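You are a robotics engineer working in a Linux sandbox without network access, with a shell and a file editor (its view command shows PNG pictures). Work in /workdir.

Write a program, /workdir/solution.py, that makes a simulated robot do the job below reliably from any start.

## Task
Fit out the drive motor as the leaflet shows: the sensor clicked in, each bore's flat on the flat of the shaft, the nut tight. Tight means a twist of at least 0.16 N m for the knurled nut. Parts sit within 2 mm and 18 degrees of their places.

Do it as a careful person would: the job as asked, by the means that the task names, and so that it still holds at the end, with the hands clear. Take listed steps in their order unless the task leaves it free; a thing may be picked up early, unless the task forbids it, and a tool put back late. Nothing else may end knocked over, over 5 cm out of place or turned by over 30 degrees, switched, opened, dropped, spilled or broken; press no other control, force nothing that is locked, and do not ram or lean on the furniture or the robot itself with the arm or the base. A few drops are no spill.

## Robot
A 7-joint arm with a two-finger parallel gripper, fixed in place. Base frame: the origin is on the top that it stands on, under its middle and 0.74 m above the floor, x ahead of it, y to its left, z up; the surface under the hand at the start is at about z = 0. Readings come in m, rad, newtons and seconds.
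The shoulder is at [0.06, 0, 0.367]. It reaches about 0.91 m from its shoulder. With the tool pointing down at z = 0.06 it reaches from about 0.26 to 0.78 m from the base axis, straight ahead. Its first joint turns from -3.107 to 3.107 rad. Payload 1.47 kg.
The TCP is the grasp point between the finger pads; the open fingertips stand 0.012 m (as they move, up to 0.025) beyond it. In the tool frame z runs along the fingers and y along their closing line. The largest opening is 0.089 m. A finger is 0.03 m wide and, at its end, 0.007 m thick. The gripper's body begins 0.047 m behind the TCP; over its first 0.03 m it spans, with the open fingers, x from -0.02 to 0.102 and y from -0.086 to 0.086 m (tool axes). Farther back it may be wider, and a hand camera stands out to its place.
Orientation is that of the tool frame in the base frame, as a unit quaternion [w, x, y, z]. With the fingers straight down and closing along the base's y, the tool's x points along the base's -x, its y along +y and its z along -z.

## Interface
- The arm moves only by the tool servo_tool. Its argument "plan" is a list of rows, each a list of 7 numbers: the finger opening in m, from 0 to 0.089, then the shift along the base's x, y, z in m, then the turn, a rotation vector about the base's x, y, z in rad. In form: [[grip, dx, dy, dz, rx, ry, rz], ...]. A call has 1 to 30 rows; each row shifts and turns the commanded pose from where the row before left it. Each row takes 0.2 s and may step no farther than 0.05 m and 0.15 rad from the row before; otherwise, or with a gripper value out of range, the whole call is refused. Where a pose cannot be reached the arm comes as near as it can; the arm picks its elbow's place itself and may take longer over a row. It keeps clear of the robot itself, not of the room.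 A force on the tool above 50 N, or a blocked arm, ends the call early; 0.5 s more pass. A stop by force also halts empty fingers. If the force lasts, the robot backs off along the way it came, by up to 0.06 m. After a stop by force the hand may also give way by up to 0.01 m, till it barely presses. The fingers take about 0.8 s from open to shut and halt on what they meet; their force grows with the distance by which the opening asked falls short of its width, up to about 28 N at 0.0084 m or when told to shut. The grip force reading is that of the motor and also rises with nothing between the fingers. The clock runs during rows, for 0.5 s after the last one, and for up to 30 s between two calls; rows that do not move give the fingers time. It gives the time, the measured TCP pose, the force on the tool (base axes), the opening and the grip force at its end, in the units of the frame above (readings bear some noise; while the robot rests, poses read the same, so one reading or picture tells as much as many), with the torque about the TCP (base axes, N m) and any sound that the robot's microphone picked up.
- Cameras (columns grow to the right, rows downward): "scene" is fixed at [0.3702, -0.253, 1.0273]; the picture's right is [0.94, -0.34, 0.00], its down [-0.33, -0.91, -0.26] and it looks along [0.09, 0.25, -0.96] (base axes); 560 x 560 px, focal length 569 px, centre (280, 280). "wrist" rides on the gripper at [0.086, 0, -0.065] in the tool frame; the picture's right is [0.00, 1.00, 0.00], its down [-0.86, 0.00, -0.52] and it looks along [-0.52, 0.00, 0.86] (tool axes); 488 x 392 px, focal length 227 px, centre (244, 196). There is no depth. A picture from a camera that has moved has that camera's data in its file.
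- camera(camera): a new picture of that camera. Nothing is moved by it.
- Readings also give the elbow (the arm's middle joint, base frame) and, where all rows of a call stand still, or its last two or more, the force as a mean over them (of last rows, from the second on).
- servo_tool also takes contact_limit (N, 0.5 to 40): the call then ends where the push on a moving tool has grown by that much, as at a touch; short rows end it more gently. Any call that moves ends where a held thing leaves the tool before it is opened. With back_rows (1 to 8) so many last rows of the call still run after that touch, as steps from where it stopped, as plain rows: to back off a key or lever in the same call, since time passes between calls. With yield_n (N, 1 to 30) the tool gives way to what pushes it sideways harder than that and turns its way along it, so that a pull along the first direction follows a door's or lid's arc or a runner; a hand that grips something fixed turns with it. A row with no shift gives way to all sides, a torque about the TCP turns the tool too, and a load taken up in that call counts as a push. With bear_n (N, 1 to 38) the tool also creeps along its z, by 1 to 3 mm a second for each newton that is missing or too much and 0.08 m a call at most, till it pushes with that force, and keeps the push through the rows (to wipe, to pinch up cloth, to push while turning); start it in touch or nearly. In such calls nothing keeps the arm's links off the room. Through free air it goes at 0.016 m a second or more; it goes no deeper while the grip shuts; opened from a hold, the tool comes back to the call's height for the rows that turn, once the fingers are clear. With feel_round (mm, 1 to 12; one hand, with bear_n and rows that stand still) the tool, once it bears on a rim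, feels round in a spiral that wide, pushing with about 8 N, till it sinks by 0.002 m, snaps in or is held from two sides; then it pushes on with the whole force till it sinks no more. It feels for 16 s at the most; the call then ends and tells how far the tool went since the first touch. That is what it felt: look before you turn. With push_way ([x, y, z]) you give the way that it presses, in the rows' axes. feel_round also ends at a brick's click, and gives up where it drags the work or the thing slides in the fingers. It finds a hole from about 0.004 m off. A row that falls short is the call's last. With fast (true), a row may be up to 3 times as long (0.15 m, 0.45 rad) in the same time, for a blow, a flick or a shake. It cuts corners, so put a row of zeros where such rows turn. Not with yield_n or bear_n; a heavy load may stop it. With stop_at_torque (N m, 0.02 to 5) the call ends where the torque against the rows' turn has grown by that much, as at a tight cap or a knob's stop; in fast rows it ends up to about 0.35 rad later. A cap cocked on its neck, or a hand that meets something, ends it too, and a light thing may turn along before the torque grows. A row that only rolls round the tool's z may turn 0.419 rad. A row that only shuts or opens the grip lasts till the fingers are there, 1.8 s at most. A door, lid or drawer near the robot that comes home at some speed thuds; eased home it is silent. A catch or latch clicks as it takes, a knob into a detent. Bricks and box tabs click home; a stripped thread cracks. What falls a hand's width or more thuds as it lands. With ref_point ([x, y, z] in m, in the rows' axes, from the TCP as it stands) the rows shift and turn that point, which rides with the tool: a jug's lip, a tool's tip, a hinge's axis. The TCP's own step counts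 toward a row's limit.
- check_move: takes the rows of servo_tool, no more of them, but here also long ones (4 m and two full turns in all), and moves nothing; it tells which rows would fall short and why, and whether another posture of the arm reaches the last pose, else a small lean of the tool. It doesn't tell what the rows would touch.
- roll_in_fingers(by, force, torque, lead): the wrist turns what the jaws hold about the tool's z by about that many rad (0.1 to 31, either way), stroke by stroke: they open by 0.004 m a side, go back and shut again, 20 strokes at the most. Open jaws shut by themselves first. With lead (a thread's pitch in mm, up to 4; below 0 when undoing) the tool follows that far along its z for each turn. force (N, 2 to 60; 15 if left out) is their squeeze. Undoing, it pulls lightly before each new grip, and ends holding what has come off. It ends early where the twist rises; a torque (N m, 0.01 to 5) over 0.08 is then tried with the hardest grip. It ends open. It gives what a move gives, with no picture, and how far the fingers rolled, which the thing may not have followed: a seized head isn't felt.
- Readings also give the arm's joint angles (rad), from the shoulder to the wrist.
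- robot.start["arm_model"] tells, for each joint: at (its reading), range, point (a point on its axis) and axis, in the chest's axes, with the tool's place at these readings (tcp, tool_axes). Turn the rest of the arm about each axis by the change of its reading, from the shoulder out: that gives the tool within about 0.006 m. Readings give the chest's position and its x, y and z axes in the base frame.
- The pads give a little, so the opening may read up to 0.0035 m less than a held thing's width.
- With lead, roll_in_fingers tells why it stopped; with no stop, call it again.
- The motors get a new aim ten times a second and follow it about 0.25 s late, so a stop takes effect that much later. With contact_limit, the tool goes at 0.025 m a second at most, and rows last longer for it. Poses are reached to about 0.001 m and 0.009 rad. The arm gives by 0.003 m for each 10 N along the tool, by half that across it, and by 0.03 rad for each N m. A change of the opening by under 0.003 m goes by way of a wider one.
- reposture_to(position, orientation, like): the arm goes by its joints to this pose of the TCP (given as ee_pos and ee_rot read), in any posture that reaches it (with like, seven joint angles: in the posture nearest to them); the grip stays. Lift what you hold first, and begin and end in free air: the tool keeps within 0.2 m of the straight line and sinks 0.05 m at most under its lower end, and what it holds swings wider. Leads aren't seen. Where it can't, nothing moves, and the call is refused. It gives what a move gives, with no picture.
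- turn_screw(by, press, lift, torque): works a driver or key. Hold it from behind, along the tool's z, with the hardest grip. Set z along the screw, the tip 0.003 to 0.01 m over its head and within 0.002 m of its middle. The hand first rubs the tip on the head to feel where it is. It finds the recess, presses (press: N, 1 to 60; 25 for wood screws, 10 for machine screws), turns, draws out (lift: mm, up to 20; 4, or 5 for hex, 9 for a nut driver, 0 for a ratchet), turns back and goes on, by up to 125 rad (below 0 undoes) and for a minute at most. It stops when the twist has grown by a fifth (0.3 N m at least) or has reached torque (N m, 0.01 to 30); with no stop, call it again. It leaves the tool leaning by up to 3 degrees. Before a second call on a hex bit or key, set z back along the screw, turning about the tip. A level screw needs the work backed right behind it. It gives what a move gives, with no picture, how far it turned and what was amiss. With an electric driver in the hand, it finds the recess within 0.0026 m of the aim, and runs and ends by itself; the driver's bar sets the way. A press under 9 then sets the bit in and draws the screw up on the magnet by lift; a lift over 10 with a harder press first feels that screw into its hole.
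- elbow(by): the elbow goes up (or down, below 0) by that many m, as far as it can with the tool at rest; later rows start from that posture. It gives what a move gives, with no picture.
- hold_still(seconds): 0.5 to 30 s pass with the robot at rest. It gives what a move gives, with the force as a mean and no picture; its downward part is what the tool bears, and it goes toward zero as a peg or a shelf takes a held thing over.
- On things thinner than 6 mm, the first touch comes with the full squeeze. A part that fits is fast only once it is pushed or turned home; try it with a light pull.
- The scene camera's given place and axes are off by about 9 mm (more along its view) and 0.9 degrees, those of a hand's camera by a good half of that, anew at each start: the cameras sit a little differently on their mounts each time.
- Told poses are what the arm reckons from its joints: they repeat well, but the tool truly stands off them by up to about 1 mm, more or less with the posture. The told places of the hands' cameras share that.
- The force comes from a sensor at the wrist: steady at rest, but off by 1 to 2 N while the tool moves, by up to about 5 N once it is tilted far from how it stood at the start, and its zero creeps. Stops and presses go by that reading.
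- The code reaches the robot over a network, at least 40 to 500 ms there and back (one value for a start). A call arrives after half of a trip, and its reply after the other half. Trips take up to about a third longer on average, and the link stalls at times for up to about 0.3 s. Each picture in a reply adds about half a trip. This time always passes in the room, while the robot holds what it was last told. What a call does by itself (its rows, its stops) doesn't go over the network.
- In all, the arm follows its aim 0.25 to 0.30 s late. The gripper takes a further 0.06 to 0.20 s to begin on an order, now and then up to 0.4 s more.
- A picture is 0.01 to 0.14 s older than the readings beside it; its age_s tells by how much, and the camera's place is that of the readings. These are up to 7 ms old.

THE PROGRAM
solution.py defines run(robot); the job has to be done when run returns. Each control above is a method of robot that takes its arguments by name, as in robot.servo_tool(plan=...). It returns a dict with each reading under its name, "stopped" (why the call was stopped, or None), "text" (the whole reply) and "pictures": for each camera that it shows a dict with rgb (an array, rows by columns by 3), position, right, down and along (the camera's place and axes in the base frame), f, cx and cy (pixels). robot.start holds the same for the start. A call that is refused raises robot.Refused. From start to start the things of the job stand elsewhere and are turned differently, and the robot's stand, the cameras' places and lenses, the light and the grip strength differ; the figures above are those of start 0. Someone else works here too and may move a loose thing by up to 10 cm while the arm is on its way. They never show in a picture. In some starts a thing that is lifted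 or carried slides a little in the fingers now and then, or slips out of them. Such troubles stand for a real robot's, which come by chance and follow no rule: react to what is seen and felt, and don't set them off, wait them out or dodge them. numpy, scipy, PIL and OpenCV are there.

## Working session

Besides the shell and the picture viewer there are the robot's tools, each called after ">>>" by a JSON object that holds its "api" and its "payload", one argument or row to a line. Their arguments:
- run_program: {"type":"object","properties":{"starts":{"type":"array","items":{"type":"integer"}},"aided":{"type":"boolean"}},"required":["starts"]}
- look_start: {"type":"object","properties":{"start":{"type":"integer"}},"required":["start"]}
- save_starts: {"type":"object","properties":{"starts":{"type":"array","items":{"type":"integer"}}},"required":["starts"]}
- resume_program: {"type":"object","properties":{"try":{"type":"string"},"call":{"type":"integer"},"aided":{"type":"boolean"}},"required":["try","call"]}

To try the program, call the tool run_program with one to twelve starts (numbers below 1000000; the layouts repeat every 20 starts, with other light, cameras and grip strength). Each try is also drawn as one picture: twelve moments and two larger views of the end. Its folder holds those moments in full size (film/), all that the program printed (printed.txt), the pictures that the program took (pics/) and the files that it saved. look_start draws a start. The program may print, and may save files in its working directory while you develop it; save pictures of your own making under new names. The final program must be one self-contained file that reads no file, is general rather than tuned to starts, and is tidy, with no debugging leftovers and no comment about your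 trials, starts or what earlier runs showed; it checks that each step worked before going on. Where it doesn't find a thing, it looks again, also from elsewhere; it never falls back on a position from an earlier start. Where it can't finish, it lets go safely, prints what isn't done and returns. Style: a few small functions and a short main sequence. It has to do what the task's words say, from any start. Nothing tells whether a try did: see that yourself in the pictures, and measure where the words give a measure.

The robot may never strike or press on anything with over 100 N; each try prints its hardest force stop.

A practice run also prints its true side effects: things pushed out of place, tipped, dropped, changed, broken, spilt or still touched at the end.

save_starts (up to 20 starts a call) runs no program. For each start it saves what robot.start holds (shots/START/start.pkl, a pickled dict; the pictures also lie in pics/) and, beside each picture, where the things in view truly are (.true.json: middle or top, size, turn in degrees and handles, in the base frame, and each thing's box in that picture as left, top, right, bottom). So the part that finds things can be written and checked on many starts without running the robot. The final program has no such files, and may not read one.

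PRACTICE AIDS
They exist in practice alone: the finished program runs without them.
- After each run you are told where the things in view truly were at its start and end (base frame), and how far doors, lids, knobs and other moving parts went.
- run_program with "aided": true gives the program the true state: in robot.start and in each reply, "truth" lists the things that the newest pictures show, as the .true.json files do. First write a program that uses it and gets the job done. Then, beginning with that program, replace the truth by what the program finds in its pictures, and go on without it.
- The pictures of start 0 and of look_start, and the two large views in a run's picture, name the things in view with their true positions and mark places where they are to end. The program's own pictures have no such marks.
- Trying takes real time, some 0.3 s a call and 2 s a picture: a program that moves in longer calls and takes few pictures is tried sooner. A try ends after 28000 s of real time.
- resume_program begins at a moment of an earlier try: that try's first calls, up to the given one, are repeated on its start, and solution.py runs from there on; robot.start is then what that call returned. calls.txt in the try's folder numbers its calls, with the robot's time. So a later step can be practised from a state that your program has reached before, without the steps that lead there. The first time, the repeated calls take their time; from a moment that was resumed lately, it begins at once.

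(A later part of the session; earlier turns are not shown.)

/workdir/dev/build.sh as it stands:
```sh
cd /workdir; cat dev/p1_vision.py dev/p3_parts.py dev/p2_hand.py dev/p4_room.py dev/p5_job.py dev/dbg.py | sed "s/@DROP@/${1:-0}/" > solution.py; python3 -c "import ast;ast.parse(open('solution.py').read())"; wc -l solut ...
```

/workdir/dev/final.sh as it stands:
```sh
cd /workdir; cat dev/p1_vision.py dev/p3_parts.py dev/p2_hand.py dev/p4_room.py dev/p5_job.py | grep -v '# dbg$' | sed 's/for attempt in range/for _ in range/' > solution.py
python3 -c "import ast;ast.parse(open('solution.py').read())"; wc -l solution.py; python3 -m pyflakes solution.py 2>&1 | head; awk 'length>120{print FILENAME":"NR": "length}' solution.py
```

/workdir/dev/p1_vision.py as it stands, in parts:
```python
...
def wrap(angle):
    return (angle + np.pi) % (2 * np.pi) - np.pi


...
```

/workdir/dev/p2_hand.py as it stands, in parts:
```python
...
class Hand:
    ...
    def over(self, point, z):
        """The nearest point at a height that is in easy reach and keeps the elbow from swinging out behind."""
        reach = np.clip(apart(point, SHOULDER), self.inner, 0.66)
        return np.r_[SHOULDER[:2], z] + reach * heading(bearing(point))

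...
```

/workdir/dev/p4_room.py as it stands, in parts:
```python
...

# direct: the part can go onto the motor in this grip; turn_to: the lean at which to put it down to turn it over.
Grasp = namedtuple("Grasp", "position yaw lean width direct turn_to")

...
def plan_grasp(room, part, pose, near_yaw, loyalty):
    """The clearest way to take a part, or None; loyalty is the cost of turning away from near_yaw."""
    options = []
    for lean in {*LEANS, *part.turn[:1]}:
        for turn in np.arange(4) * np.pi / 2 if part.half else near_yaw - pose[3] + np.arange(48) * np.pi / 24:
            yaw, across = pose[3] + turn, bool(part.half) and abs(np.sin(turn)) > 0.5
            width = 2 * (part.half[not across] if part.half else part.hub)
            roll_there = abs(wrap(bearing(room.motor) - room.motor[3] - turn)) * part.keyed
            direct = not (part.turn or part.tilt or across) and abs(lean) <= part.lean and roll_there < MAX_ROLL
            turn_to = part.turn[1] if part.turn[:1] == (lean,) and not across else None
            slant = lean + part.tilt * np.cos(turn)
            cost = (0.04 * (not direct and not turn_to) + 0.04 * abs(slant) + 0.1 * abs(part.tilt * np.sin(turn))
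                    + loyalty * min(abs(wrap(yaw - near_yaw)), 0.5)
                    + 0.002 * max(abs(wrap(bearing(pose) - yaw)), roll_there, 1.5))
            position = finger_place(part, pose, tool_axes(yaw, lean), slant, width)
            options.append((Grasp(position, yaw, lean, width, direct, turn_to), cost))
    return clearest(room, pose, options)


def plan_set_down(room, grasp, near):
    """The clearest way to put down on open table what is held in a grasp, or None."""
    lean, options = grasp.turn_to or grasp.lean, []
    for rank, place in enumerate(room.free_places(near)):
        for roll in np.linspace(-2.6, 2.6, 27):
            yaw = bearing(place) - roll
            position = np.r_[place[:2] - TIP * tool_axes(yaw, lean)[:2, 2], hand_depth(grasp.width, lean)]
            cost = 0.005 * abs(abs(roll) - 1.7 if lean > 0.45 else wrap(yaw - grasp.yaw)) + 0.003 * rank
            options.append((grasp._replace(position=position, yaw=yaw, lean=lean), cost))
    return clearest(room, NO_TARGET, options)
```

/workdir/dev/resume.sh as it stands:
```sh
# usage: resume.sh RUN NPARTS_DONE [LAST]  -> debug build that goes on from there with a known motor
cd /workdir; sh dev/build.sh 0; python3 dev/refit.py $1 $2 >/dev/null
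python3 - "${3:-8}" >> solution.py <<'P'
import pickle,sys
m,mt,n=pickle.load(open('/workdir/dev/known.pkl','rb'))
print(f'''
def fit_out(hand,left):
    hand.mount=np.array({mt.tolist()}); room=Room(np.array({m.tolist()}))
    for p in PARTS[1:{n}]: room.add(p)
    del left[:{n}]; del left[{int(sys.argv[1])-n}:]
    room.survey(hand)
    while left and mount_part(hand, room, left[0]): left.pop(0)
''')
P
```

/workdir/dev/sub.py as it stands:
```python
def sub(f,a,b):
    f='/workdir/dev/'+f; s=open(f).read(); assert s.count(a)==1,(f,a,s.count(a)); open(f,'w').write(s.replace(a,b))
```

```bash
cd /workdir; cut -c1-200 runs/054_start313/log.txt | head -50
```

```text
   guess [ 0.5301 -0.3965  0.    ]
belt pulley 0
   plan (array([ 0.5301, -0.3965,  0.029 ]), array([4.16, 0.  , 0.03]), True, False, 0.075)
   #7 seen-true(hand axes) [6.6 0.5 2. ] yaw 100.7 q 0.44 true in hand [ -3.8  -6.7 -80.7] 172.7 tilt 90 askew 
   plan (array([ 0.523 , -0.3958,  0.026 ]), array([4.219, 0.   , 0.02 ]), False, False, 0.072)
   gripped: t=493.7 p=[0.5225, -0.3962, 0.026] F=[0.6, -0.9, 1.3] w=0.0199 q=[-0.5, 1.0, -0.2, 1.6, 0.3, 0.7, 1.2]
   plan (array([ 0.5211, -0.3948,  0.025 ]), array([-2.108,  0.   ,  0.02 ]), False, False, 0.071)
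   carried: t=500.5 p=[0.5212, -0.394, 0.0692] F=[0.2, -0.5, -0.5] w=0.0199 q=[-0.5, 0.8, -0.3, 1.6, 0.3, 0.7, 1.2]
   aside [ 0.5212 -0.394   0.    ]
   set down: t=503.8 p=[0.5213, -0.3941, 0.0258] F=[-0.3, -0.3, 0.0] w=0.0199 q=[-0.5, 0.9, -0.2, 1.6, 0.3, 0.7, 1.2] stopped in row 13: the force on the tool changed by as much as was asked; the comm
belt pulley 1
   plan (array([ 0.5212, -0.394 ,  0.029 ]), array([-2.106,  0.   ,  0.03 ]), True, False, 0.075)
   #10 seen-true(hand axes) [1.4 1.9 2. ] yaw 95.7 q 0.63 true in hand [ -7.2  -0.4 -82. ] -179.3 tilt 90 askew 
   plan (array([ 0.5259, -0.3892,  0.026 ]), array([-1.996,  0.   ,  0.02 ]), False, False, 0.072)
   gripped: t=522.9 p=[0.5259, -0.389, 0.0262] F=[-0.6, -0.5, 0.2] w=0.0199 q=[-0.7, 0.9, -0.0, 1.6, 0.0, 0.6, 1.3]
   plan (array([ 0.5261, -0.3898,  0.025 ]), array([-1.896,  0.   ,  0.02 ]), False, False, 0.071)
   carried: t=528.1 p=[0.5259, -0.3896, 0.069] F=[-0.4, -0.4, -0.6] w=0.0199 q=[-0.7, 0.8, 0.0, 1.6, 0.0, 0.7, 1.2]
   aside [ 0.526  -0.3896  0.    ]
   set down: t=530.4 p=[0.5264, -0.3894, 0.0454] F=[-0.2, -0.5, 0.6] w=0.0199 q=[-0.7, 0.9, -0.0, 1.6, 0.0, 0.7, 1.2] stopped in row 8: the force on the tool changed by as much as was asked; the comma
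belt pulley 2
   plan (array([ 0.526 , -0.3896,  0.029 ]), array([-1.903,  0.   ,  0.03 ]), True, False, 0.075)
   #13 seen-true(hand axes) [0.2 2.4 2. ] yaw 96.0 q 0.49 true in hand [  0.2   0.7 -79.8] 180.0 tilt 90 askew 
   plan (array([ 0.5187, -0.3878,  0.0299]), array([-3.368, -0.4  ,  0.03 ]), False, True, 0.063)
   #14 seen-true(hand axes) [-0.1  1.   2. ] yaw 87.4 q 0.56 true in hand [-26.3  -0.6 -78.4] -96.0 tilt 90 askew 
   plan (array([ 0.5169, -0.3864,  0.0299]), array([-3.519, -0.4  ,  0.03 ]), False, True, 0.056)
   gripped: t=560.6 p=[0.5166, -0.3861, 0.0294] F=[0.9, -1.2, 2.0] w=0.0281 q=[-0.7, 0.8, 0.1, 1.9, 0.9, 0.1, 1.9]
   plan (array([0.4402, 0.1411, 0.0255]), array([-1.298,  1.05 ,  0.03 ]), False, True, 0.0558)
   carried: t=574.7 p=[0.4401, 0.1399, 0.0695] F=[0.2, -1.4, 0.2] w=0.0281 q=[0.4, 0.8, 0.4, 2.0, -1.1, 1.5, 2.9]
   aside [0.4443 0.1249 0.    ]
   set down: t=578.1 p=[0.4405, 0.1417, 0.0258] F=[0.1, -1.2, 1.0] w=0.0281 q=[0.4, 0.9, 0.4, 1.9, -1.2, 1.4, 3.0] stopped in row 13: the force on the tool changed by as much as was asked; the command
belt pulley 3
   plan (array([0.4443, 0.1249, 0.029 ]), array([-1.418,  0.   ,  0.03 ]), True, False, 0.0479)
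   #17 seen-true(hand axes) [ 0.8  0.8 -0. ] yaw -1.0 q 0.97 true in hand [ -3.6  -0.7 -79.3] -75.8 tilt 0  
   plan (array([0.4439, 0.1274, 0.029 ]), array([-1.418,  0.   ,  0.03 ]), True, False, 0.0479)
   gripped: t=595.7 p=[0.4438, 0.1277, 0.0287] F=[-0.5, 0.0, 0.6] w=0.0281 q=[0.3, 0.5, 0.0, 2.4, -0.1, 0.2, 1.8]
   #18 seen-true(hand axes) [ 0.9  1.5 -0. ] yaw -1.0 q 0.88 true in hand [ -0.4  -0.7 -28.7] -75.8 tilt 0  
   carried: t=602.3 p=[0.4964, -0.1009, 0.2425] F=[-0.3, 0.0, -0.5] w=0.0277 q=[0.1, 0.0, -0.3, 2.3, 0.0, 0.8, -0.8]
   #19 seen-true(hand axes) [ 0.7 -1.7  2.8] yaw -3.7 q -1 true in hand [ -1.2   0.7 -31.5] -73.0 tilt 2  
   #19 seen-true(hand axes) [ 0.7 -1.7  1.7] yaw -3.7 q 0.59 true in hand [ -1.2   0.7 -31.5] -73.0 tilt 2  
   off goal [ 0.4034 -2.3426 -2.2562] -0.13898112801753731
   down 0.1848: t=607.5 p=[0.4961, -0.0983, 0.1854] F=[-0.5, -0.1, 0.9] w=0.0277 q=[0.1, 0.2, -0.3, 2.3, 0.1, 0.7, -0.8] stopped in row 16: the force on the tool changed by as much as was asked; the c
   released: t=610.5 p=[0.4958, -0.0981, 0.1854] F=[-0.4, -0.3, 0.0] w=0.0441 q=[0.1, 0.2, -0.3, 2.3, 0.1, 0.7, -0.8]
   #21 seen-true(hand axes) [-0.1 -0.5 -0.3] yaw -4.6 q 0.43 true in hand [ -0.8  -0.5 -80.3] -72.0 tilt 0  
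   #21 seen-true(hand axes) [-1.6 -0.8 -2.8] yaw -4.6 q 0.45 true in hand [ -0.8  -0.5 -80.3] -72.0 tilt 0  
   #22 seen-true(hand axes) [ 0.2 -0.4 -0.6] yaw -4.6 q 0.76 true in hand [ -1.4   0.4 -79.4] -27.6 tilt 0  
```

```bash
cd /workdir/dev; python3 - <<'E'
from sub import sub
sub('p4_room.py','''# direct: the part can go onto the motor in this grip; turn_to: the lean at which to put it down to turn it over.
Grasp = namedtuple("Grasp", "position yaw lean width direct turn_to")''','''# direct: the part can go onto the motor in this grip; turn_to: the lean at which to put it down to turn it over;
# across: the grip that it needs next is at right angles to this one.
Grasp = namedtuple("Grasp", "position yaw lean width direct turn_to across")''')
sub('p4_room.py','Grasp(position, yaw, lean, width, direct, turn_to), cost','Grasp(position, yaw, lean, width, direct, turn_to, across), cost')
sub('p4_room.py','''    """The clearest way to put down on open table what is held in a grasp, or None."""''','''    """The clearest way to put down what is held on open table, turned so that the next grip comes easy; or None."""''')
sub('p4_room.py','''0.005 * abs(abs(roll) - 1.7 if lean > 0.45 else wrap(yaw - grasp.yaw)) + 0.003 * rank''','''0.005 * abs(abs(roll) - (0.0 if grasp.across else 1.7)) + 0.003 * rank''')
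E
cd ..; sh dev/resume.sh runs/052_start313 5 6
```

```text
1156 solution.py
```

>>> {"api": "resume_program", "payload": {
  "try": "052_start313",
  "call": 263,
  "aided": true
}}

```text
start 313: the program ran to its end; ended at 586 s after 80 calls; force stops 0; side effects: none; picture: runs/055_start313/film.png
truly, at the start (base frame, m): shaft spacer middle [0.634, -0.148, 0.005], turned -24.0 degrees; magnet disc middle [0.701, -0.308, 0.007], turned 148.0 degrees; cooling fan middle [0.714, -0.115, 0.01], turned -131.0 degrees; iron flywheel middle [0.407, 0.04, 0.012], turned 140.0 degrees; belt pulley middle [0.346, -0.171, 0.01], turned 79.0 degrees; thrust washer middle [0.615, -0.29, 0.014], turned -45.0 degrees; speed sensor middle [0.527, -0.262, 0.012], turned -173.0 degrees; knurled nut middle [0.311, 0.086, 0.007], turned -96.0 degrees
truly, at the end (base frame, m): iron flywheel middle [0.495, -0.099, 0.143], turned -44.0 degrees; belt pulley middle [0.495, -0.099, 0.165], turned -45.0 degrees; thrust washer middle [0.616, -0.29, 0.014], turned -41.0 degrees; knurled nut middle [0.311, 0.086, 0.007], turned -96.0 degrees; motor leaflet middle [0.767, 0.088, 0.133], turned -49.0 degrees
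All parts are on and the nut is tight.
```

>>> {"api": "resume_program", "payload": {
  "try": "052_start313",
  "call": 183,
  "aided": true
}}

```text
start 313: the program ran to its end; ended at 437 s after 77 calls; force stops 0; side effects: none; picture: runs/056_start313/film.png
truly, at the start (base frame, m): shaft spacer middle [0.634, -0.148, 0.005], turned -24.0 degrees; magnet disc middle [0.701, -0.308, 0.007], turned 148.0 degrees; cooling fan middle [0.714, -0.115, 0.01], turned -131.0 degrees; iron flywheel middle [0.407, 0.04, 0.012], turned 140.0 degrees; belt pulley middle [0.346, -0.171, 0.01], turned 79.0 degrees; thrust washer middle [0.615, -0.29, 0.014], turned -45.0 degrees; speed sensor middle [0.527, -0.262, 0.012], turned -173.0 degrees; knurled nut middle [0.311, 0.086, 0.007], turned -96.0 degrees
truly, at the end (base frame, m): iron flywheel middle [0.495, -0.099, 0.143], turned -44.0 degrees; belt pulley middle [0.495, -0.099, 0.165], turned -43.0 degrees; thrust washer middle [0.615, -0.29, 0.014], turned -45.0 degrees; knurled nut middle [0.311, 0.086, 0.007], turned -96.0 degrees; motor leaflet middle [0.767, 0.088, 0.133], turned -49.0 degrees
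All parts are on and the nut is tight.
```

```bash
cd /workdir; python3 dev/events.py runs/055_* runs/056_* | sed 's/\[array[^|]*\])\]//g'; cut -c1-190 runs/056_start313/log.txt | head -30
```

```text
055_start313 pulley0 askew90 aside | pulley1 askew90 aside | pulley2
056_start313 pulley0 askew180 LEFT[ 0.37 -0.2   0.32]row 28 | pulley1 askew0 q0.03 ([0.564, -0.247, 0.01], 0, 15) 
   guess [ 0.3845 -0.1803  0.    ]
belt pulley 0
   plan (array([ 0.3845, -0.1803,  0.029 ]), array([4.184, 0.   , 0.03 ]), True, False, False, 0.0297)
   #7 seen-true(hand axes) [ 0.3  1.8 -0. ] yaw -178.0 q 0.89 true in hand [ -3.   -2.  -79.2] 88.2 tilt 180 askew 
   plan (array([ 0.3805, -0.1865,  0.0329]), array([ 4.184, -0.4  ,  0.03 ]), False, True, False, 0.0425)
   #8 seen-true(hand axes) [-0.   1.7 -0. ] yaw -174.0 q 0.92 true in hand [-30.3  -1.7 -78.4] 88.5 tilt 180 askew 
   plan (array([ 0.3806, -0.1862,  0.0329]), array([ 4.184, -0.4  ,  0.03 ]), False, True, False, 0.0422)
   gripped: t=359.8 p=[0.38, -0.186, 0.0317] F=[-0.7, -0.3, 0.6] w=0.0277 q=[-0.9, 0.5, 0.3, 2.5, 0.8, 0.4, 0.6]
   plan (array([ 0.3505, -0.2464,  0.0255]), array([1.542, 1.05 , 0.03 ]), False, True, False, 0.0156)
   carried: t=371.3 p=[0.3712, -0.2034, 0.3227] F=[-0.1, -0.2, 0.0] w=0.0 q=[-0.5, -0.3, -0.1, 2.4, -0.0, 1.1, -1.5] heard: thud stopped in row 28: the held thing left the tool; the commande
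   aside [ 0.3712 -0.2034  0.    ]
belt pulley 1
   plan (array([ 0.3712, -0.2034,  0.029 ]), array([1.056, 0.   , 0.03 ]), True, False, False, 0.017)
   #9 seen-true(hand axes) [-70.8 167.1   0. ] yaw -135.0 q 0.03 true in hand [  56.4 -189.4  -79.3] 169.3 tilt 0 askew 
   note ([0.564, -0.247, 0.01], 0, 15) [array([ 0.5661, -0.2498,  0.    ])]
   guess [ 0.5674 -0.2499  0.    ]
   plan (array([ 0.5674, -0.2499,  0.029 ]), array([-1.334,  0.   ,  0.03 ]), True, False, False, 0.0182)
   #16 seen-true(hand axes) [ 1.1  1.3 -0. ] yaw -1.0 q 0.94 true in hand [ -4.   -2.6 -79.3] -53.4 tilt 0  
   plan (array([ 0.5656, -0.2477,  0.029 ]), array([-1.334,  0.   ,  0.03 ]), True, False, False, 0.0207)
   gripped: t=415.1 p=[0.5656, -0.2475, 0.0286] F=[0.1, -0.3, 0.1] w=0.0277 q=[-0.8, 0.9, 0.4, 1.8, -0.5, 0.6, 1.2]
   #17 seen-true(hand axes) [ 0.2  0.7 -0. ] yaw -1.0 q 0.84 true in hand [ -0.6  -0.5 -28.6] -54.0 tilt 0  
   carried: t=420.9 p=[0.4967, -0.1003, 0.2434] F=[0.0, -0.5, -0.5] w=0.0277 q=[-1.3, 0.1, 1.1, 2.2, -0.1, 0.9, -0.3]
   #18 seen-true(hand axes) [ 0.  -1.1 -0.4] yaw -1.0 q -1 true in hand [ -0.6   0.4 -28.4] -54.0 tilt 1  
   #18 seen-true(hand axes) [-0.1 -1.4 -0.4] yaw -1.0 q 0.92 true in hand [ -0.6   0.4 -28.4] -54.0 tilt 1  
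   off goal [ 0.0949 -1.635  -0.3554] -0.4123058571062617
   down 0.1838: t=426.2 p=[0.4961, -0.099, 0.1831] F=[-0.2, -0.1, 0.8] w=0.0277 q=[-1.2, 0.3, 1.0, 2.3, -0.4, 0.7, -0.1] stopped in row 16: the force on the tool changed by as much as was as
   released: t=429.1 p=[0.4961, -0.099, 0.1831] F=[0.1, -0.1, -0.3] w=0.0441 q=[-1.2, 0.3, 1.0, 2.3, -0.4, 0.7, -0.1]
   #20 seen-true(hand axes) [ 0.6 -1.3 -0.6] yaw -1.6 q 0.48 true in hand [ -0.7   0.2 -79.5] -53.6 tilt 0  
   #20 seen-true(hand axes) [-0.1 -1.2 -1.6] yaw -1.6 q 0.47 true in hand [ -0.7   0.2 -79.5] -53.6 tilt 0  
   #21 seen-true(hand axes) [ 0.8 -0.5 -0.8] yaw -1.6 q 0.6 true in hand [ -0.9   0.2 -80.8] -30.1 tilt 0  
```

```bash
cd /workdir; rm -f /tmp/mode_count; sh dev/build.sh dd-d-d-d_tt---t-t_ddd-dd-d
```

```text
1156 solution.py
```

>>> {"api": "run_program", "payload": {
  "starts": [173,174,175,176,177,178,179,180],
  "aided": true
}}

```text
start 173: the program ran to its end; ended at 1410 s after 674 calls; force stops 0; side effects: dm nut on the floor; dm flywheel was dropped, not set down; dm pulley was dropped, not set down; dm nut was dropped, not set down; picture: runs/057_start173/film.png
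truly, at the start (base frame, m): shaft spacer middle [0.634, -0.148, 0.005], turned -24.0 degrees; magnet disc middle [0.701, -0.308, 0.007], turned 148.0 degrees; cooling fan middle [0.714, -0.115, 0.01], turned -131.0 degrees; iron flywheel middle [0.407, 0.04, 0.012], turned 140.0 degrees; belt pulley middle [0.346, -0.171, 0.01], turned 79.0 degrees; thrust washer middle [0.615, -0.29, 0.014], turned -45.0 degrees; speed sensor middle [0.527, -0.262, 0.012], turned -173.0 degrees; knurled nut middle [0.311, 0.086, 0.007], turned -96.0 degrees
truly, at the end (base frame, m): cooling fan middle [0.495, -0.099, 0.121], turned -59.0 degrees; iron flywheel middle [0.815, -0.027, 0.042], turned 104.0 degrees; belt pulley middle [0.495, -0.099, 0.141], turned -43.0 degrees; thrust washer middle [0.495, -0.099, 0.175], turned 109.0 degrees
kinds ddd-dd-d
Not fitted: iron flywheel, belt pulley, knurled nut

start 174: the program ran to its end; ended at 983 s after 543 calls; force stops 0; side effects: none; picture: runs/057_start174/film.png
truly, at the start (base frame, m): shaft spacer middle [0.231, 0.662, 0.005], turned -130.0 degrees; magnet disc middle [0.299, 0.169, 0.007], turned 85.0 degrees; cooling fan middle [0.111, 0.349, 0.01], turned -98.0 degrees; iron flywheel middle [0.388, 0.677, 0.012], turned -17.0 degrees; belt pulley middle [0.389, 0.278, 0.01], turned 95.0 degrees; thrust washer middle [0.23, 0.16, 0.014], turned -90.0 degrees; speed sensor middle [0.424, 0.456, 0.012], turned 52.0 degrees; knurled nut middle [0.331, 0.521, 0.007], turned 105.0 degrees
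truly, at the end (base frame, m): cooling fan middle [0.28, 0.38, 0.121], turned -83.0 degrees; iron flywheel middle [0.28, 0.381, 0.143], turned -88.0 degrees; belt pulley middle [0.28, 0.38, 0.165], turned -90.0 degrees; thrust washer middle [0.28, 0.38, 0.177], turned -151.0 degrees; knurled nut middle [0.28, 0.38, 0.194], turned -102.0 degrees; motor leaflet middle [0.605, 0.355, 0.133], turned -90.0 degrees
kinds tt---t-t
nut taken

start 175: the program ran to its end; ended at 1722 s after 1010 calls; force stops 3, the hardest at 50 N; side effects: none; picture: runs/057_start175/film.png
truly, at the start (base frame, m): shaft spacer middle [0.365, 0.154, 0.005], turned -141.0 degrees; magnet disc middle [0.494, -0.357, 0.007], turned 146.0 degrees; cooling fan middle [0.684, -0.177, 0.01], turned -114.0 degrees; iron flywheel middle [0.3, -0.189, 0.012], turned -1.0 degrees; belt pulley middle [0.315, 0.008, 0.01], turned 169.0 degrees; thrust washer middle [0.544, -0.29, 0.014], turned -45.0 degrees; speed sensor middle [0.436, 0.069, 0.012], turned -110.0 degrees; knurled nut middle [0.505, 0.001, 0.007], turned 118.0 degrees; motor leaflet middle [0.656, 0.143, 0.133], turned -44.0 degrees
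truly, at the end (base frame, m): cooling fan middle [0.425, -0.099, 0.121], turned -44.0 degrees; iron flywheel middle [0.661, -0.104, 0.043], turned -10.0 degrees; belt pulley middle [0.424, -0.099, 0.141], turned -36.0 degrees; thrust washer middle [0.425, -0.099, 0.175], turned -162.0 degrees; knurled nut middle [0.424, -0.099, 0.194], turned -109.0 degrees; motor leaflet middle [0.678, 0.168, 0.133], turned -43.0 degrees
kinds ddd-dd-d
nut taken

start 176: the program ran to its end; ended at 924 s after 511 calls; force stops 0; side effects: none; picture: runs/057_start176/film.png
truly, at the start (base frame, m): shaft spacer middle [0.21, 0.199, 0.005], turned -166.0 degrees; magnet disc middle [0.462, -0.175, 0.007], turned -39.0 degrees; cooling fan middle [0.556, 0.021, 0.01], turned 170.0 degrees; iron flywheel middle [0.336, 0.168, 0.012], turned 89.0 degrees; belt pulley middle [0.48, 0.133, 0.01], turned 2.0 degrees; thrust washer middle [0.544, -0.219, 0.014], turned -45.0 degrees; speed sensor middle [0.436, -0.315, 0.012], turned 32.0 degrees; knurled nut middle [0.312, 0.022, 0.007], turned 57.0 degrees; motor leaflet middle [0.644, 0.185, 0.133], turned -46.0 degrees
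truly, at the end (base frame, m): cooling fan middle [0.424, -0.029, 0.121], turned -43.0 degrees; iron flywheel middle [0.424, -0.028, 0.143], turned -44.0 degrees; belt pulley middle [0.425, -0.028, 0.165], turned -46.0 degrees; thrust washer middle [0.425, -0.029, 0.177], turned 74.0 degrees; speed sensor middle [0.446, -0.05, 0.097], turned -44.0 degrees; knurled nut middle [0.424, -0.028, 0.194], turned -79.0 degrees; motor leaflet middle [0.644, 0.185, 0.133], turned -46.0 degrees
kinds tt---t-t
nut taken

start 177: the program ran to its end; ended at 1258 s after 766 calls; force stops 0; side effects: dm pulley was dropped, not set down; dm flywheel was dropped, not set down; dm nut was dropped, not set down; picture: runs/057_start177/film.png
truly, at the start (base frame, m): shaft spacer middle [0.293, -0.194, 0.005], turned 60.0 degrees; magnet disc middle [0.492, -0.314, 0.007], turned 0.0 degrees; cooling fan middle [0.598, -0.43, 0.01], turned 56.0 degrees; iron flywheel middle [0.398, 0.026, 0.012], turned 42.0 degrees; belt pulley middle [0.406, -0.363, 0.01], turned -130.0 degrees; thrust washer middle [0.544, -0.361, 0.014], turned -45.0 degrees; speed sensor middle [0.635, -0.291, 0.012], turned -168.0 degrees; knurled nut middle [0.322, -0.128, 0.007], turned 119.0 degrees
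truly, at the end (base frame, m): cooling fan middle [0.424, -0.169, 0.121], turned -45.0 degrees; iron flywheel middle [0.424, -0.169, 0.143], turned -43.0 degrees; belt pulley middle [0.424, -0.17, 0.165], turned -44.0 degrees; thrust washer middle [0.424, -0.17, 0.177], turned -52.0 degrees; speed sensor middle [0.446, -0.192, 0.097], turned -45.0 degrees; knurled nut middle [0.424, -0.17, 0.194], turned -52.0 degrees; motor leaflet middle [0.662, 0.019, 0.133], turned -48.0 degrees
kinds ddd-dd-d
nut taken

start 178: the program ran to its end; ended at 938 s after 601 calls; force stops 0; side effects: none; picture: runs/057_start178/film.png
truly, at the start (base frame, m): shaft spacer middle [0.604, -0.154, 0.005], turned -85.0 degrees; magnet disc middle [0.548, 0.01, 0.007], turned 82.0 degrees; cooling fan middle [0.73, -0.173, 0.01], turned 122.0 degrees; iron flywheel middle [0.251, 0.073, 0.012], turned 29.0 degrees; belt pulley middle [0.309, 0.19, 0.01], turned 9.0 degrees; thrust washer middle [0.544, -0.29, 0.014], turned -45.0 degrees; speed sensor middle [0.375, 0.004, 0.012], turned 170.0 degrees; knurled nut middle [0.292, -0.019, 0.007], turned 150.0 degrees; motor leaflet middle [0.598, 0.194, 0.133], turned -46.0 degrees
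truly, at the end (base frame, m): cooling fan middle [0.425, -0.099, 0.121], turned -45.0 degrees; iron flywheel middle [0.425, -0.099, 0.143], turned -44.0 degrees; belt pulley middle [0.424, -0.099, 0.165], turned -45.0 degrees; thrust washer middle [0.425, -0.099, 0.177], turned -72.0 degrees; speed sensor middle [0.446, -0.121, 0.097], turned -45.0 degrees; knurled nut middle [0.424, -0.099, 0.194], turned 118.0 degrees; motor leaflet middle [0.598, 0.194, 0.133], turned -46.0 degrees
kinds tt---t-t
nut taken

start 179: the program ran to its end; ended at 1471 s after 874 calls; force stops 0; side effects: dm fan on the floor; picture: runs/057_start179/film.png
truly, at the start (base frame, m): shaft spacer middle [0.386, 0.038, 0.005], turned 111.0 degrees; magnet disc middle [0.689, -0.323, 0.007], turned -99.0 degrees; cooling fan middle [0.608, -0.09, 0.01], turned -144.0 degrees; iron flywheel middle [0.26, 0.018, 0.012], turned -55.0 degrees; belt pulley middle [0.317, 0.102, 0.01], turned -158.0 degrees; thrust washer middle [0.58, -0.255, 0.014], turned -45.0 degrees; speed sensor middle [0.58, -0.199, 0.012], turned 62.0 degrees; knurled nut middle [0.329, -0.162, 0.007], turned 70.0 degrees; motor leaflet middle [0.727, 0.077, 0.133], turned -48.0 degrees
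truly, at the end (base frame, m): iron flywheel middle [0.46, -0.064, 0.123], turned -43.0 degrees; belt pulley middle [0.46, -0.064, 0.145], turned -46.0 degrees; thrust washer middle [0.459, -0.064, 0.175], turned 106.0 degrees; speed sensor middle [0.482, -0.086, 0.097], turned 134.0 degrees; knurled nut middle [0.48, -0.031, 0.131], turned 127.0 degrees; motor leaflet middle [0.727, 0.077, 0.133], turned -48.0 degrees
kinds dd-d-d-d
Not fitted: cooling fan, iron flywheel, belt pulley, knurled nut

start 180: the program ran to its end; ended at 1597 s after 903 calls; force stops 0; side effects: none; picture: runs/057_start180/film.png
truly, at the start (base frame, m): shaft spacer middle [0.337, 0.231, 0.005], turned 177.0 degrees; magnet disc middle [0.706, -0.255, 0.007], turned 103.0 degrees; cooling fan middle [0.677, -0.149, 0.01], turned 131.0 degrees; iron flywheel middle [0.252, -0.055, 0.012], turned -4.0 degrees; belt pulley middle [0.391, -0.033, 0.01], turned 117.0 degrees; thrust washer middle [0.615, -0.29, 0.014], turned -45.0 degrees; speed sensor middle [0.529, -0.218, 0.012], turned 37.0 degrees; knurled nut middle [0.513, 0.026, 0.007], turned -84.0 degrees
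truly, at the end (base frame, m): iron flywheel middle [0.495, -0.099, 0.143], turned -40.0 degrees; belt pulley middle [0.495, -0.099, 0.165], turned -46.0 degrees; thrust washer middle [0.495, -0.099, 0.177], turned 82.0 degrees; speed sensor middle [0.517, -0.121, 0.097], turned -45.0 degrees; knurled nut middle [0.495, -0.099, 0.194], turned -88.0 degrees; motor leaflet middle [0.767, 0.076, 0.133], turned -50.0 degrees
kinds ddd-dd-d
nut taken
```

```bash
cd /workdir; python3 dev/events.py runs/057_* | sed 's/\[array[^|]*\])\]//g' | cut -c1-1500
```

```text
057_start173 sensor0 PUT d [ 0.553 -0.071] | sensor1 ([0.559, -0.013, 0.006], 90, 22)  askew90 aside | sensor2 askew90 aside | sensor3 f | spacer0 PUT d [ 0.502 -0.175] | spacer1 OFF[103.5 -66.8  -8. ] ([0.502, -0.176, 0.013], 0, 42) [] comb | disc0 PUT d [ 0.462 -0.152] | disc1 ([0.421, -0.251, 0.007], 0, 59)  | fan0 | flywheel0 PUT d [ 0.546 -0.096] | flywheel1 ([0.815, -0.027, 0.042], 55, 77) [] comb comb NOPLAN ([0.815, -0.027, 0.042], 55, 91) [] comb comb NOPLAN | pulley0 PUT d [ 0.469 -0.112] | pulley1 askew0 ([0.453, -0.278, 0.01], 0, 107)  q0.31 | pulley2 askew0 q0.08 ([0.495, -0.099, 0.141], 0, 123) [] comb NOPLAN NOPLAN comb ([0.495, -0.099, 0.141], 0, 137) [] comb NOPLAN NOPLAN comb | washer0 SLID[2.2 0.6 0.  0.2]t0 f | nut0 PUT d [ 0.476 -0.109] | nut1 ([-0.121, -0.699, -0.733], 180, 158) [] NO GRIP@0.029 comb NOPLAN NOPLAN comb ([-0.121, -0.699, -0.733], 180, 176) [] NO GRIP@0.029 comb NOPLAN NOPLAN comb
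057_start174 sensor0 askew0 TRAVEL FAILED@0.244 ARM HIT [0.1076, 0.5084, 0.0454] [0.2049, 0.2351, 0.478] aside | sensor1 q0.29 askew90 aside | sensor2 NO GRIP@0.037 ([0.036, 0.526, 0.012], 0, 29)  f | spacer0 askew0 aside | spacer1 SLID[-0.2 -0.3  0.2 -0.2]t179 | disc0 | fan0 SLID[ 0.1 -0.7  0.1  3.8]t0 F | flywheel0 LEFT[0.36 0.61 0.21]row 7 | flywheel1 q0.07 ([0.381, 0.668, 0.012], 0, 60)  aside | flywheel2 SLID[ 0.3  0.4 -6.3  3.9]t2 | pulley0 askew0 aside | pulley1 askew90 aside | pulley2 | washer0 SLID[-0.2  0.5 -0.2 -7.2]t1 | nut0 askew0 TRAVEL FAILED@0.289 askew0 TRAVEL FAILED@0.289 aside | nut1 askew90 aside | nut2 SLID[-0.3 -0.5  0.3 -0.1]t180 aside | nut3 askew180 aside | nut4 askew90 aside | nut5
057_start175 sensor0 PUT d [ 0.501 -0.1  ] | sensor1 ([0.501, -0.099, 0.02], 0, 22) [] comb aside | sensor2 f | spacer0 PUT d [ 0.45  -0.134] | spacer1 ([0.694, -0.43, 0.005], 180, 43)  aside | spacer2 SLID[0.4 0.1 0.2 0.4]t179 | disc0 NO GRIP@0.030 ([0.54, -0.433, 0.007], 0, 59)  PUT d [ 0.395 -0.158] | disc1 ([0.442, -0.301, 0.007], 180, 67)  askew180 aside | disc2 q0.09 ([0.376, 0.13, 0.007], 180, 78)  askew180 aside | disc3 q0.17 ([0.385, 0.133, 0.007], 180, 89)  askew180 aside | disc4 q0.2 ([0.377, 0.135, 0.007], 180, 100)  askew180 aside | disc5 | fan0 LEFT[ 0.6  -0.15  0.25]row 8 q0.34 | fan1 | flywheel0 PUT d [ 0.452 -0.06 ] | flywheel1 ([0.627, 0.032, 0.013], 175, 127)  askew175 q0.33 aside | flywheel2 q0.28 LEFT[ 0.66 -0.12  0.14]row 3 q0.26 NO GRIP@0.041 ([0.661, -0.104, 0.043], 90, 140)  askew90 comb comb comb | pulley0 PUT d [ 0.423 -0.101] | pulley1 askew0 ([0.424, -0.099, 0.141], 0, 180)  askew0 q0.25 comb comb NOPLAN NOPLAN comb NOPLAN NOPLAN | washer0 | nut0 PUT d [ 0.412 -0.128] | nut1 ([0.485, 0.051, 0.007], 180, 232)  SLID[ 0.2  0.6  0.4 -4.5]t180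 f aside | nut2 askew180 aside | nut3 askew90 aside | nut4 SLID[ 0.4 -0.3 -4.3  3.5]t1
057_start176 sensor0 askew0 aside | sensor1 askew90 aside | sensor2 q0.11 ([0.702, -0.124, 0.012], 0, 28)  | spacer0 askew0 aside | spacer1 askew90 aside | spacer2 | disc0 | fan0 | flywheel0 | pulley0 askew0 LEFT[0.37 0.21 0.32]row 5 | pulley1 askew0 q0.03 ([0.445, 0.145, 0.01], 0, 69)  | washer0 | nut0 askew0 aside | nut1 askew90 LEFT[0.32 0.17 0.25]row 6 | nut2 askew180 q0.29 SLID[-0.4  1.3 -0.3 -0.8]t180 f aside | nut3 askew180 aside | nut4 askew90 aside | nut5
057_start177 sensor0 PUT d [ 0.458 -0.159] | sensor1 ([0.38, -0.048, 0.006], 90, 22)  askew90 aside | sensor2 aside | sensor3 askew90 aside | sensor4 askew180 aside | sensor5 askew90 aside | sensor6 f | spacer0 PUT d [ 0.427 -0.247] | spacer1 ([0.448, -0.265, 0.01], 90, 54) [] TRAVEL FAILED@0.315 askew90 aside | spacer2 | disc0 PUT d [ 0.436 -0.167] | disc1 ([0.624, -0.212, 0.007], 180, 71)  askew180 aside | disc2 | fan0 | flywheel0 PUT d [ 0.437 -0.241] | flywheel1 ([0.483, -0.325, 0.012], 180, 93)  askew180 aside | flywheel2 q0.17 ([0.34, 0.142, 0.012], 0, 104)  | pulley0 PUT d [ 0.48 -0.26] | pulley1 askew90 ([0.479, -0.259, 0.014], 90, 117)  q0.34 comb askew90 LEFT[ 0.48 -0.26  0.28]row 7 | pulley2 q0.25 NO GRIP@0.032 ([0.527, -0.201, 0.014], 90, 132)  askew90 aside | pulley3 askew90 aside | pulley4 | washer0 f | nut0 PUT d [ 0.505 -0.232] | nut1 ([0.517, -0.231, 0.007], 0, 159) 
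057_start178 sensor0 askew0 aside | sensor1 askew0 aside | sensor2 askew90 aside | sensor3 aside | sensor4 askew90 aside | sensor5 f | spacer0 askew0 q0.2 ([0.569, -0.116, 0.005], 0, 43)  askew0 aside | spacer1 askew90 aside | spacer2 SLID[-0.8 -0.2  0.3 -0.3]t179 | disc0 | fan0 | flywheel0 | pulley0 askew0 aside | pulley1 askew90 aside | pulley2 askew180 aside | pulley3 askew90 aside | pulley4 | washer0 | nut0 askew0 aside | nut1 askew90 aside | nut2
057_start179 sensor0 PUT d [ 0.463 -0.045] | sensor1 ([0.399, 0.148, 0.006], 90, 21)  askew90 aside | sensor2 askew180 aside | sensor3 askew90 NO GRIP@0.029 ([0.438, 0.242, 0.006], 90, 38)  askew90 aside | sensor4 | spacer0 PUT d [ 0.527 -0.029] | spacer1 askew0 q0.19 ([0.6, 0.048, 0.005], 0, 55)  SLID[-0.6  2.9  0.   0. ]t0 | disc0 | fan0 PUT d [ 0.46  -0.099] | fan1 ([0.246, -0.572, -0.73], 180, 73) [] comb NOPLAN NOPLAN comb NOPLAN ([0.246, -0.572, -0.73], 180, 88) [] comb NOPLAN NOPLAN comb q0.29 NOPLAN | flywheel0 q0.29 | flywheel1 q0.08 ([0.46, -0.064, 0.123], 0, 112) [] comb comb ([0.46, -0.064, 0.123], 0, 126) [] comb comb | pulley0 PUT d [ 0.522 -0.004] | pulley1 askew0 ([0.524, 0.0, 0.01], 0, 142)  NO GRIP@0.041 aside | pulley2 q0.34 | pulley3 q0.14 ([0.46, -0.063, 0.145], 0, 162) [] comb NOPLAN NOPLAN comb ([0.46, -0.063, 0.145], 0, 176) [] comb NOPLAN NOPLAN comb | washer0 SLID[ 0.4  2.5 -0.2 -0.2]t1 | nut0 PUT d [ 0.472 -0.035] | nut1 askew0 ([0.481, -0.031, 0.131], 0, 197) [] NO GRIP@0.028 comb NOPLAN NOPLAN comb q0.33 NO GRIP@0.042 askew0 NOPLAN ([0.481, -0.031, 0.131], 0, 221) [] NO GRIP@0.028 comb NOPLAN askew0 comb NO GRIP@0.035
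057_start180 sensor0 PUT d [ 0.541 -0.131] | sensor1 askew90 aside | sensor2 askew180 aside | sensor3 askew90 aside | sensor4 | spacer0 PUT d [ 0.495 -0.099] | spacer1 ([0.495, -0.099, 0.093], 0, 39) [] comb askew0 NO GRIP@0.045 askew0 NO GRIP@0.045 askew0 NO GRIP@0.045 NOPLAN comb ([0.495, -0.099, 0.093], 0, 67) [] comb askew0 NO GRIP@0.046 askew0 NO GRIP@0.044 askew0 NOPLAN comb | disc0 NO GRIP@0.030 ([0.664, -0.328, 0.007], 0, 94)  PUT d [ 0.466 -0.133] | disc1 ([0.373, -0.116, 0.007], 0, 102)  | fan0 | flywheel0 PUT d [ 0.524 -0.107] | flywheel1 ([0.679, -0.129, 0.012], 0, 121)  SLID[-0.6 -0.7 -5.4  4.5]t1 | pulley0 PUT d [ 0.501 -0.087] | pulley1 ([0.361, 0.041, 0.013], 90, 134)  comb askew90 aside | pulley2 | washer0 | nut0 PUT d [0.479 0.004] | nut1 NO GRIP@0.033 ([0.492, -0.032, 0.023], 90, 163) [] NO GRIP@0.029 comb askew90 aside | nut2 askew90 aside | nut3 SLID[-0.1  0.8  0.  -0.2]t179 F aside | nut4 askew180 aside | nut5 askew90 aside | nut6
```

```bash
cd /workdir; grep -n -B8 -A4 "ARM HIT" runs/057_start174/log.txt | cut -c1-420; echo; awk '/iron flywheel 1/,/belt pulley 0/' runs/057_start175/log.txt | cut -c1-330 | head -40
```

```text
9-   #15 seen-true(hand axes) [-0.3  1.  -0. ] yaw -178.0 q 0.72 true in hand [-25.2  -1.  -87.4] -1.6 tilt 0 askew 
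10-   plan (array([0.4268, 0.4615, 0.0409]), array([ 0.943, -0.4  ,  0.016]), False, True, False, 0.0297)
11-   gripped: t=78.2 p=[0.427, 0.4624, 0.041] F=[-0.2, 0.4, 0.9] w=0.016 q=[0.9, 1.2, 0.0, 1.0, -0.1, 1.4, -0.0]
12-   plan (array([0.1556, 0.5677, 0.0255]), array([3.042, 1.05 , 0.016]), False, True, False, 0.0207)
13-   travel failed: t=81.6 p=[0.4375, 0.4768, 0.2437] F=[-0.6, 0.0, -0.2] w=0.016 q=[0.9, 1.2, 0.0, 0.4, -0.1, 2.0, -0.0] out of reach, approached as far as the arm can: row 5 (row 5: the arm is stretched; short by 0.039 m and 0.0 rad)
14-   plan (array([0.1057, 0.5044, 0.0255]), array([3.123, 1.05 , 0.016]), False, True, False, 0.0227)
15-   carried: t=96.7 p=[0.1065, 0.504, 0.0703] F=[-0.6, 0.1, 0.2] w=0.016 q=[1.0, 0.9, 0.2, 1.7, 0.8, 1.3, -2.6]
16-   aside [0.0909 0.5043 0.    ]
17:   note ARM HIT [0.1076, 0.5084, 0.0454] [0.2049, 0.2351, 0.478]
18-   set down: t=99.2 p=[0.1076, 0.5084, 0.0454] F=[-0.4, 0.1, -0.3] w=0.016 q=[1.0, 1.0, 0.2, 1.6, 0.8, 1.2, -2.6] the forearm leant on something, up to 35 N stops so far: 1 stopped in row 9: the arm was blocked (forearm on something outside); the commanded pose is now the measured one
19-speed sensor 1
20-   plan (array([0.0909, 0.5043, 0.037 ]), array([-3.06 ,  0.   ,  0.016]), True, False, False, 0.0489)
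21-   #18 seen-true(hand axes) [24.  -0.4  0. ] yaw -163.6 q 0.29 true in hand [-48.1  -3.3 -86.7] 171.3 tilt 90  

iron flywheel 1
   plan (array([ 0.2987, -0.1874,  0.0405]), array([-0.37,  0.  ,  0.03]), True, False, False, 0.0409)
   #121 seen-true(hand axes) [-250.5 -320.9    4. ] yaw -169.0 q 0.03 true in hand [226.1 323.4 -94.6] 109.3 tilt 175  
   note ([0.627, 0.032, 0.013], 175, 127) [array([0.6184, 0.022 , 0.    ])]
   guess [0.6352 0.0369 0.    ]
   plan (array([0.6333, 0.0352, 0.0419]), array([-2.402, -0.1  ,  0.03 ]), True, False, False, 0.0036)
   #128 seen-true(hand axes) [-0.7 -0.4  4. ] yaw 119.4 q 0.45 true in hand [  0.9  -2.1 -95.1] -134.6 tilt 175 askew 
   plan (array([0.6223, 0.0283, 0.0206]), array([-2.402, -0.55 ,  0.087]), False, True, False, 0.015)
   #129 seen-true(hand axes) [-4.5  0.2  4. ] yaw 119.4 q 0.33 true in hand [-32.1  -0.2 -67.1] -134.2 tilt 175 askew 
   plan (array([0.6256, 0.0304, 0.0206]), array([-2.402, -0.55 ,  0.087]), False, True, False, 0.0123)
   gripped: t=872.3 p=[0.6255, 0.031, 0.02] F=[-0.3, -0.1, 0.7] w=0.0877 q=[-0.6, 0.9, 0.6, 2.1, 0.4, -0.1, 1.7]
   plan (array([ 0.6567, -0.0852,  0.0247]), array([1.495, 1.1  , 0.087]), False, True, False, 0.022)
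   carried: t=891.5 p=[0.656, -0.0852, 0.0688] F=[0.0, -0.2, -5.8] w=0.0877 q=[-1.1, 1.7, 1.3, 1.1, -0.4, 1.3, -1.8]
   aside [ 0.6533 -0.1191  0.    ]
   set down: t=893.8 p=[0.6559, -0.085, 0.0444] F=[-0.1, -0.1, -3.6] w=0.0877 q=[-1.1, 1.8, 1.2, 1.1, -0.4, 1.3, -1.9] stopped in row 9: the force on the tool changed by as much as was asked; the commanded pose now lies on the row's line, as far along as the tool got
iron flywheel 2
   plan (array([ 0.6533, -0.1191,  0.0405]), array([1.582, 0.   , 0.03 ]), True, False, False, 0.0545)
   #132 seen-true(hand axes) [ 3.2 -5.2 18. ] yaw 55.0 q 0.28 true in hand [   7.5   -3.9 -119.4] -104.6 tilt 90  
   plan (array([ 0.6642, -0.1088,  0.0405]), array([1.582, 0.   , 0.03 ]), True, False, False, 0.0545)
   travel failed: t=911.4 p=[0.6568, -0.1215, 0.1363] F=[1.0, -1.1, 4.3] w=0.0456 q=[-0.3, 0.7, 0.1, 1.6, -0.1, 0.8, -1.7] stopped in row 3: the held thing left the tool; the commanded pose is now the measured one
   plan (array([ 0.6642, -0.1088,  0.0405]), array([6.033, 0.   , 0.03 ]), True, False, False, 0.0731)
   #133 seen-true(hand axes) [-3.3  8.7 18. ] yaw -137.0 q 0.26 true in hand [  -4.2   -4.6 -108.8] 0.6 tilt 90  
   plan (array([ 0.658 , -0.1027,  0.0405]), array([6.033, 0.   , 0.03 ]), True, False, False, 0.0724)
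   no grip: t=931.2 p=[0.6579, -0.1031, 0.041] F=[-0.7, -1.7, 3.3] w=0.0237 q=[-0.2, 0.9, 0.1, 1.6, -0.1, 0.7, 0.2]
   note ([0.661, -0.104, 0.043], 90, 140) [array([ 0.6934, -0.103 ,  0.    ])]
   guess
   plan (array([ 0.6934, -0.103 ,  0.0405]), array([2.558, 0.   , 0.03 ]), True, False, False, 0.0102)
   travel failed: t=964.4 p=[0.6933, -0.1035, 0.1074] F=[-0.2, -0.1, 1.1] w=0.0472 q=[0.1, 0.9, -0.3, 1.4, 0.3, 0.9, -2.9] stops so far: 1, the hardest at 50 N stopped in row 6: the force on the tool passed its limit at 50 N (the readings are from after the stop); the commanded pose is now the measured one
   plan (array([ 0.6934, -0.103 ,  0.0405]), array([5.831, 0.   , 0.03 ]), True, False, False, 0.0119)
   travel failed: t=977.7 p=[0.6935, -0.1022, 0.1059] F=[-0.4, -0.6, 0.6] w=0.0477 q=[-0.2, 0.9, 0.0, 1.4, -0.0, 0.9, 0.3] stops so far: 2, the hardest at 50 N stopped in row 6: the force on the tool passed its limit at 50 N (the readings are from after the stop); the commanded pose is now the measured one
   plan (array([ 0.6934, -0.103 ,  0.0405]), array([11.591,  0.   ,  0.03 ]), True, False, False, 0.0024)
   travel failed: t=987.7 p=[0.6936, -0.1024, 0.1099] F=[0.0, 0.2, 2.2] w=0.0477 q=[-0.2, 0.9, 0.0, 1.4, -0.0, 0.9, 0.8] stops so far: 3, the hardest at 50 N stopped in row 6: the force on the tool passed its limit at 50 N (the readings are from after the stop); the commanded pose is now the measured one
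   plan (array([ 0.6884, -0.1034,  0.0446]), array([12.638,  0.5  ,  0.03 ]), False, False, False, 0.003)
   #141 seen-true(hand axes) [15.1  1.5 18. ] yaw 161.6 q 0.34 true in hand [  -3.3    1.3 -106.6] -19.0 tilt 90 askew 
   comb [ 0.6934 -0.103 ] 0.53
   comb [ 0.4234 -0.098 ] 0.58
   comb [ 0.6533 -0.1191] 0.53
   note ([0.661, -0.104, 0.043], 90, 159) [array([ 0.6884, -0.103 ,  0.    ])]
   guess
   plan (array([ 0.6884, -0.103 ,  0.0405]), array([6.352, 0.   , 0.03 ]), False, False, False, 0.0043)
```

```bash
cd /workdir; n=0; for d in runs/*/; do [ -f $d/log.txt ] && grep -q "iron flywheel 0" $d/log.txt && echo $d; done > /tmp/fw.txt; wc -l < /tmp/fw.txt; python3 dev/events.py $(cat /tmp/fw.txt | sed 's,/$,,') 2>/dev/null | sed 's/\[array[^|]*\])\]//g' > /tmp/ev.txt; python3 - <<'E'
import re,collections
tot=collections.Counter(); left=collections.Counter()
for l in open('/tmp/ev.txt'):
    run=l.split()[0]; segs=[s.strip() for s in l[len(run):].split('|')]
    for i,s in enumerate(segs):
        m=re.match(r'([a-z]+)0(.*)',s)
        if m and 'PUT' not in s and 'askew' not in s:
            tot[m[1]]+=1
            if 'LEFT' in s:
                left[m[1]]+=1
                if m[1] in('flywheel',): print(run,s[:60],'||',segs[i+1][:90] if i+1<len(segs) else '')
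print({k:(left[k],tot[k]) for k in tot})
E
```

```text
82
017_start5 flywheel0 LEFT[0.15 0.29 0.26]row 6 q0.24 || flywheel1 ([0.153, 0.285, 0.012], 0, 50)
019_start44 flywheel0 LEFT[ 0.3  -0.17  0.28]row 6 || flywheel1 q0.09 ([0.292, -0.137, 0.012], 0, 65) LEFT[ 0.46 -0.07  0.26]row 7 q0.23
019_start47 flywheel0 LEFT[0.29 0.06 0.18]row 6 q0.21 || flywheel1 LEFT[0.29 0.07 0.26]row 1 q0.23
021_start45 flywheel0 NOPLAN no put LEFT[0.41 0.28 0.26]row 9 q0.26 || flywheel1 q0.01 ([-0.075, 0.366, 0.041], 90, 82) comb comb ([-0.075, 0.366, 0.041], 90, 96
022_start49 flywheel0 LEFT[0.42 0.13 0.26]row 10 q0.19 || flywheel1 q0.25
023_start60 flywheel0 LEFT[ 0.26 -0.05  0.26]row 6 q0.19 || flywheel1
024_start70 flywheel0 SLID[-0.4  0.  -5.9  1.7]t0 LEFT[ 0.46 -0.21  0.28 || flywheel1 q0.04 ([0.184, -0.038, 0.041], 90, 54) comb comb NOPLAN NOPLAN ([0.184, -0.038, 
038_start80 flywheel0 LEFT[ 0.26 -0.06  0.22]row 6 q0.18 || flywheel1
039_start74 flywheel0 LEFT[0.36 0.61 0.24]row 7 || flywheel1 q0.05 ([0.381, 0.661, 0.012], 0, 41)  aside
041_start74 flywheel0 LEFT[0.35 0.6  0.27]row 7 || flywheel1 q0.11 ([0.369, 0.644, 0.012], 0, 41)  LEFT[0.34 0.6  0.26]row 6 q0.22
057_start174 flywheel0 LEFT[0.36 0.61 0.21]row 7 || flywheel1 q0.07 ([0.381, 0.668, 0.012], 0, 60)  aside
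{'sensor': (0, 56), 'spacer': (2, 67), 'disc': (2, 61), 'fan': (4, 68), 'flywheel': (11, 66), 'pulley': (5, 55), 'washer': (1, 64), 'nut': (1, 54)}
```

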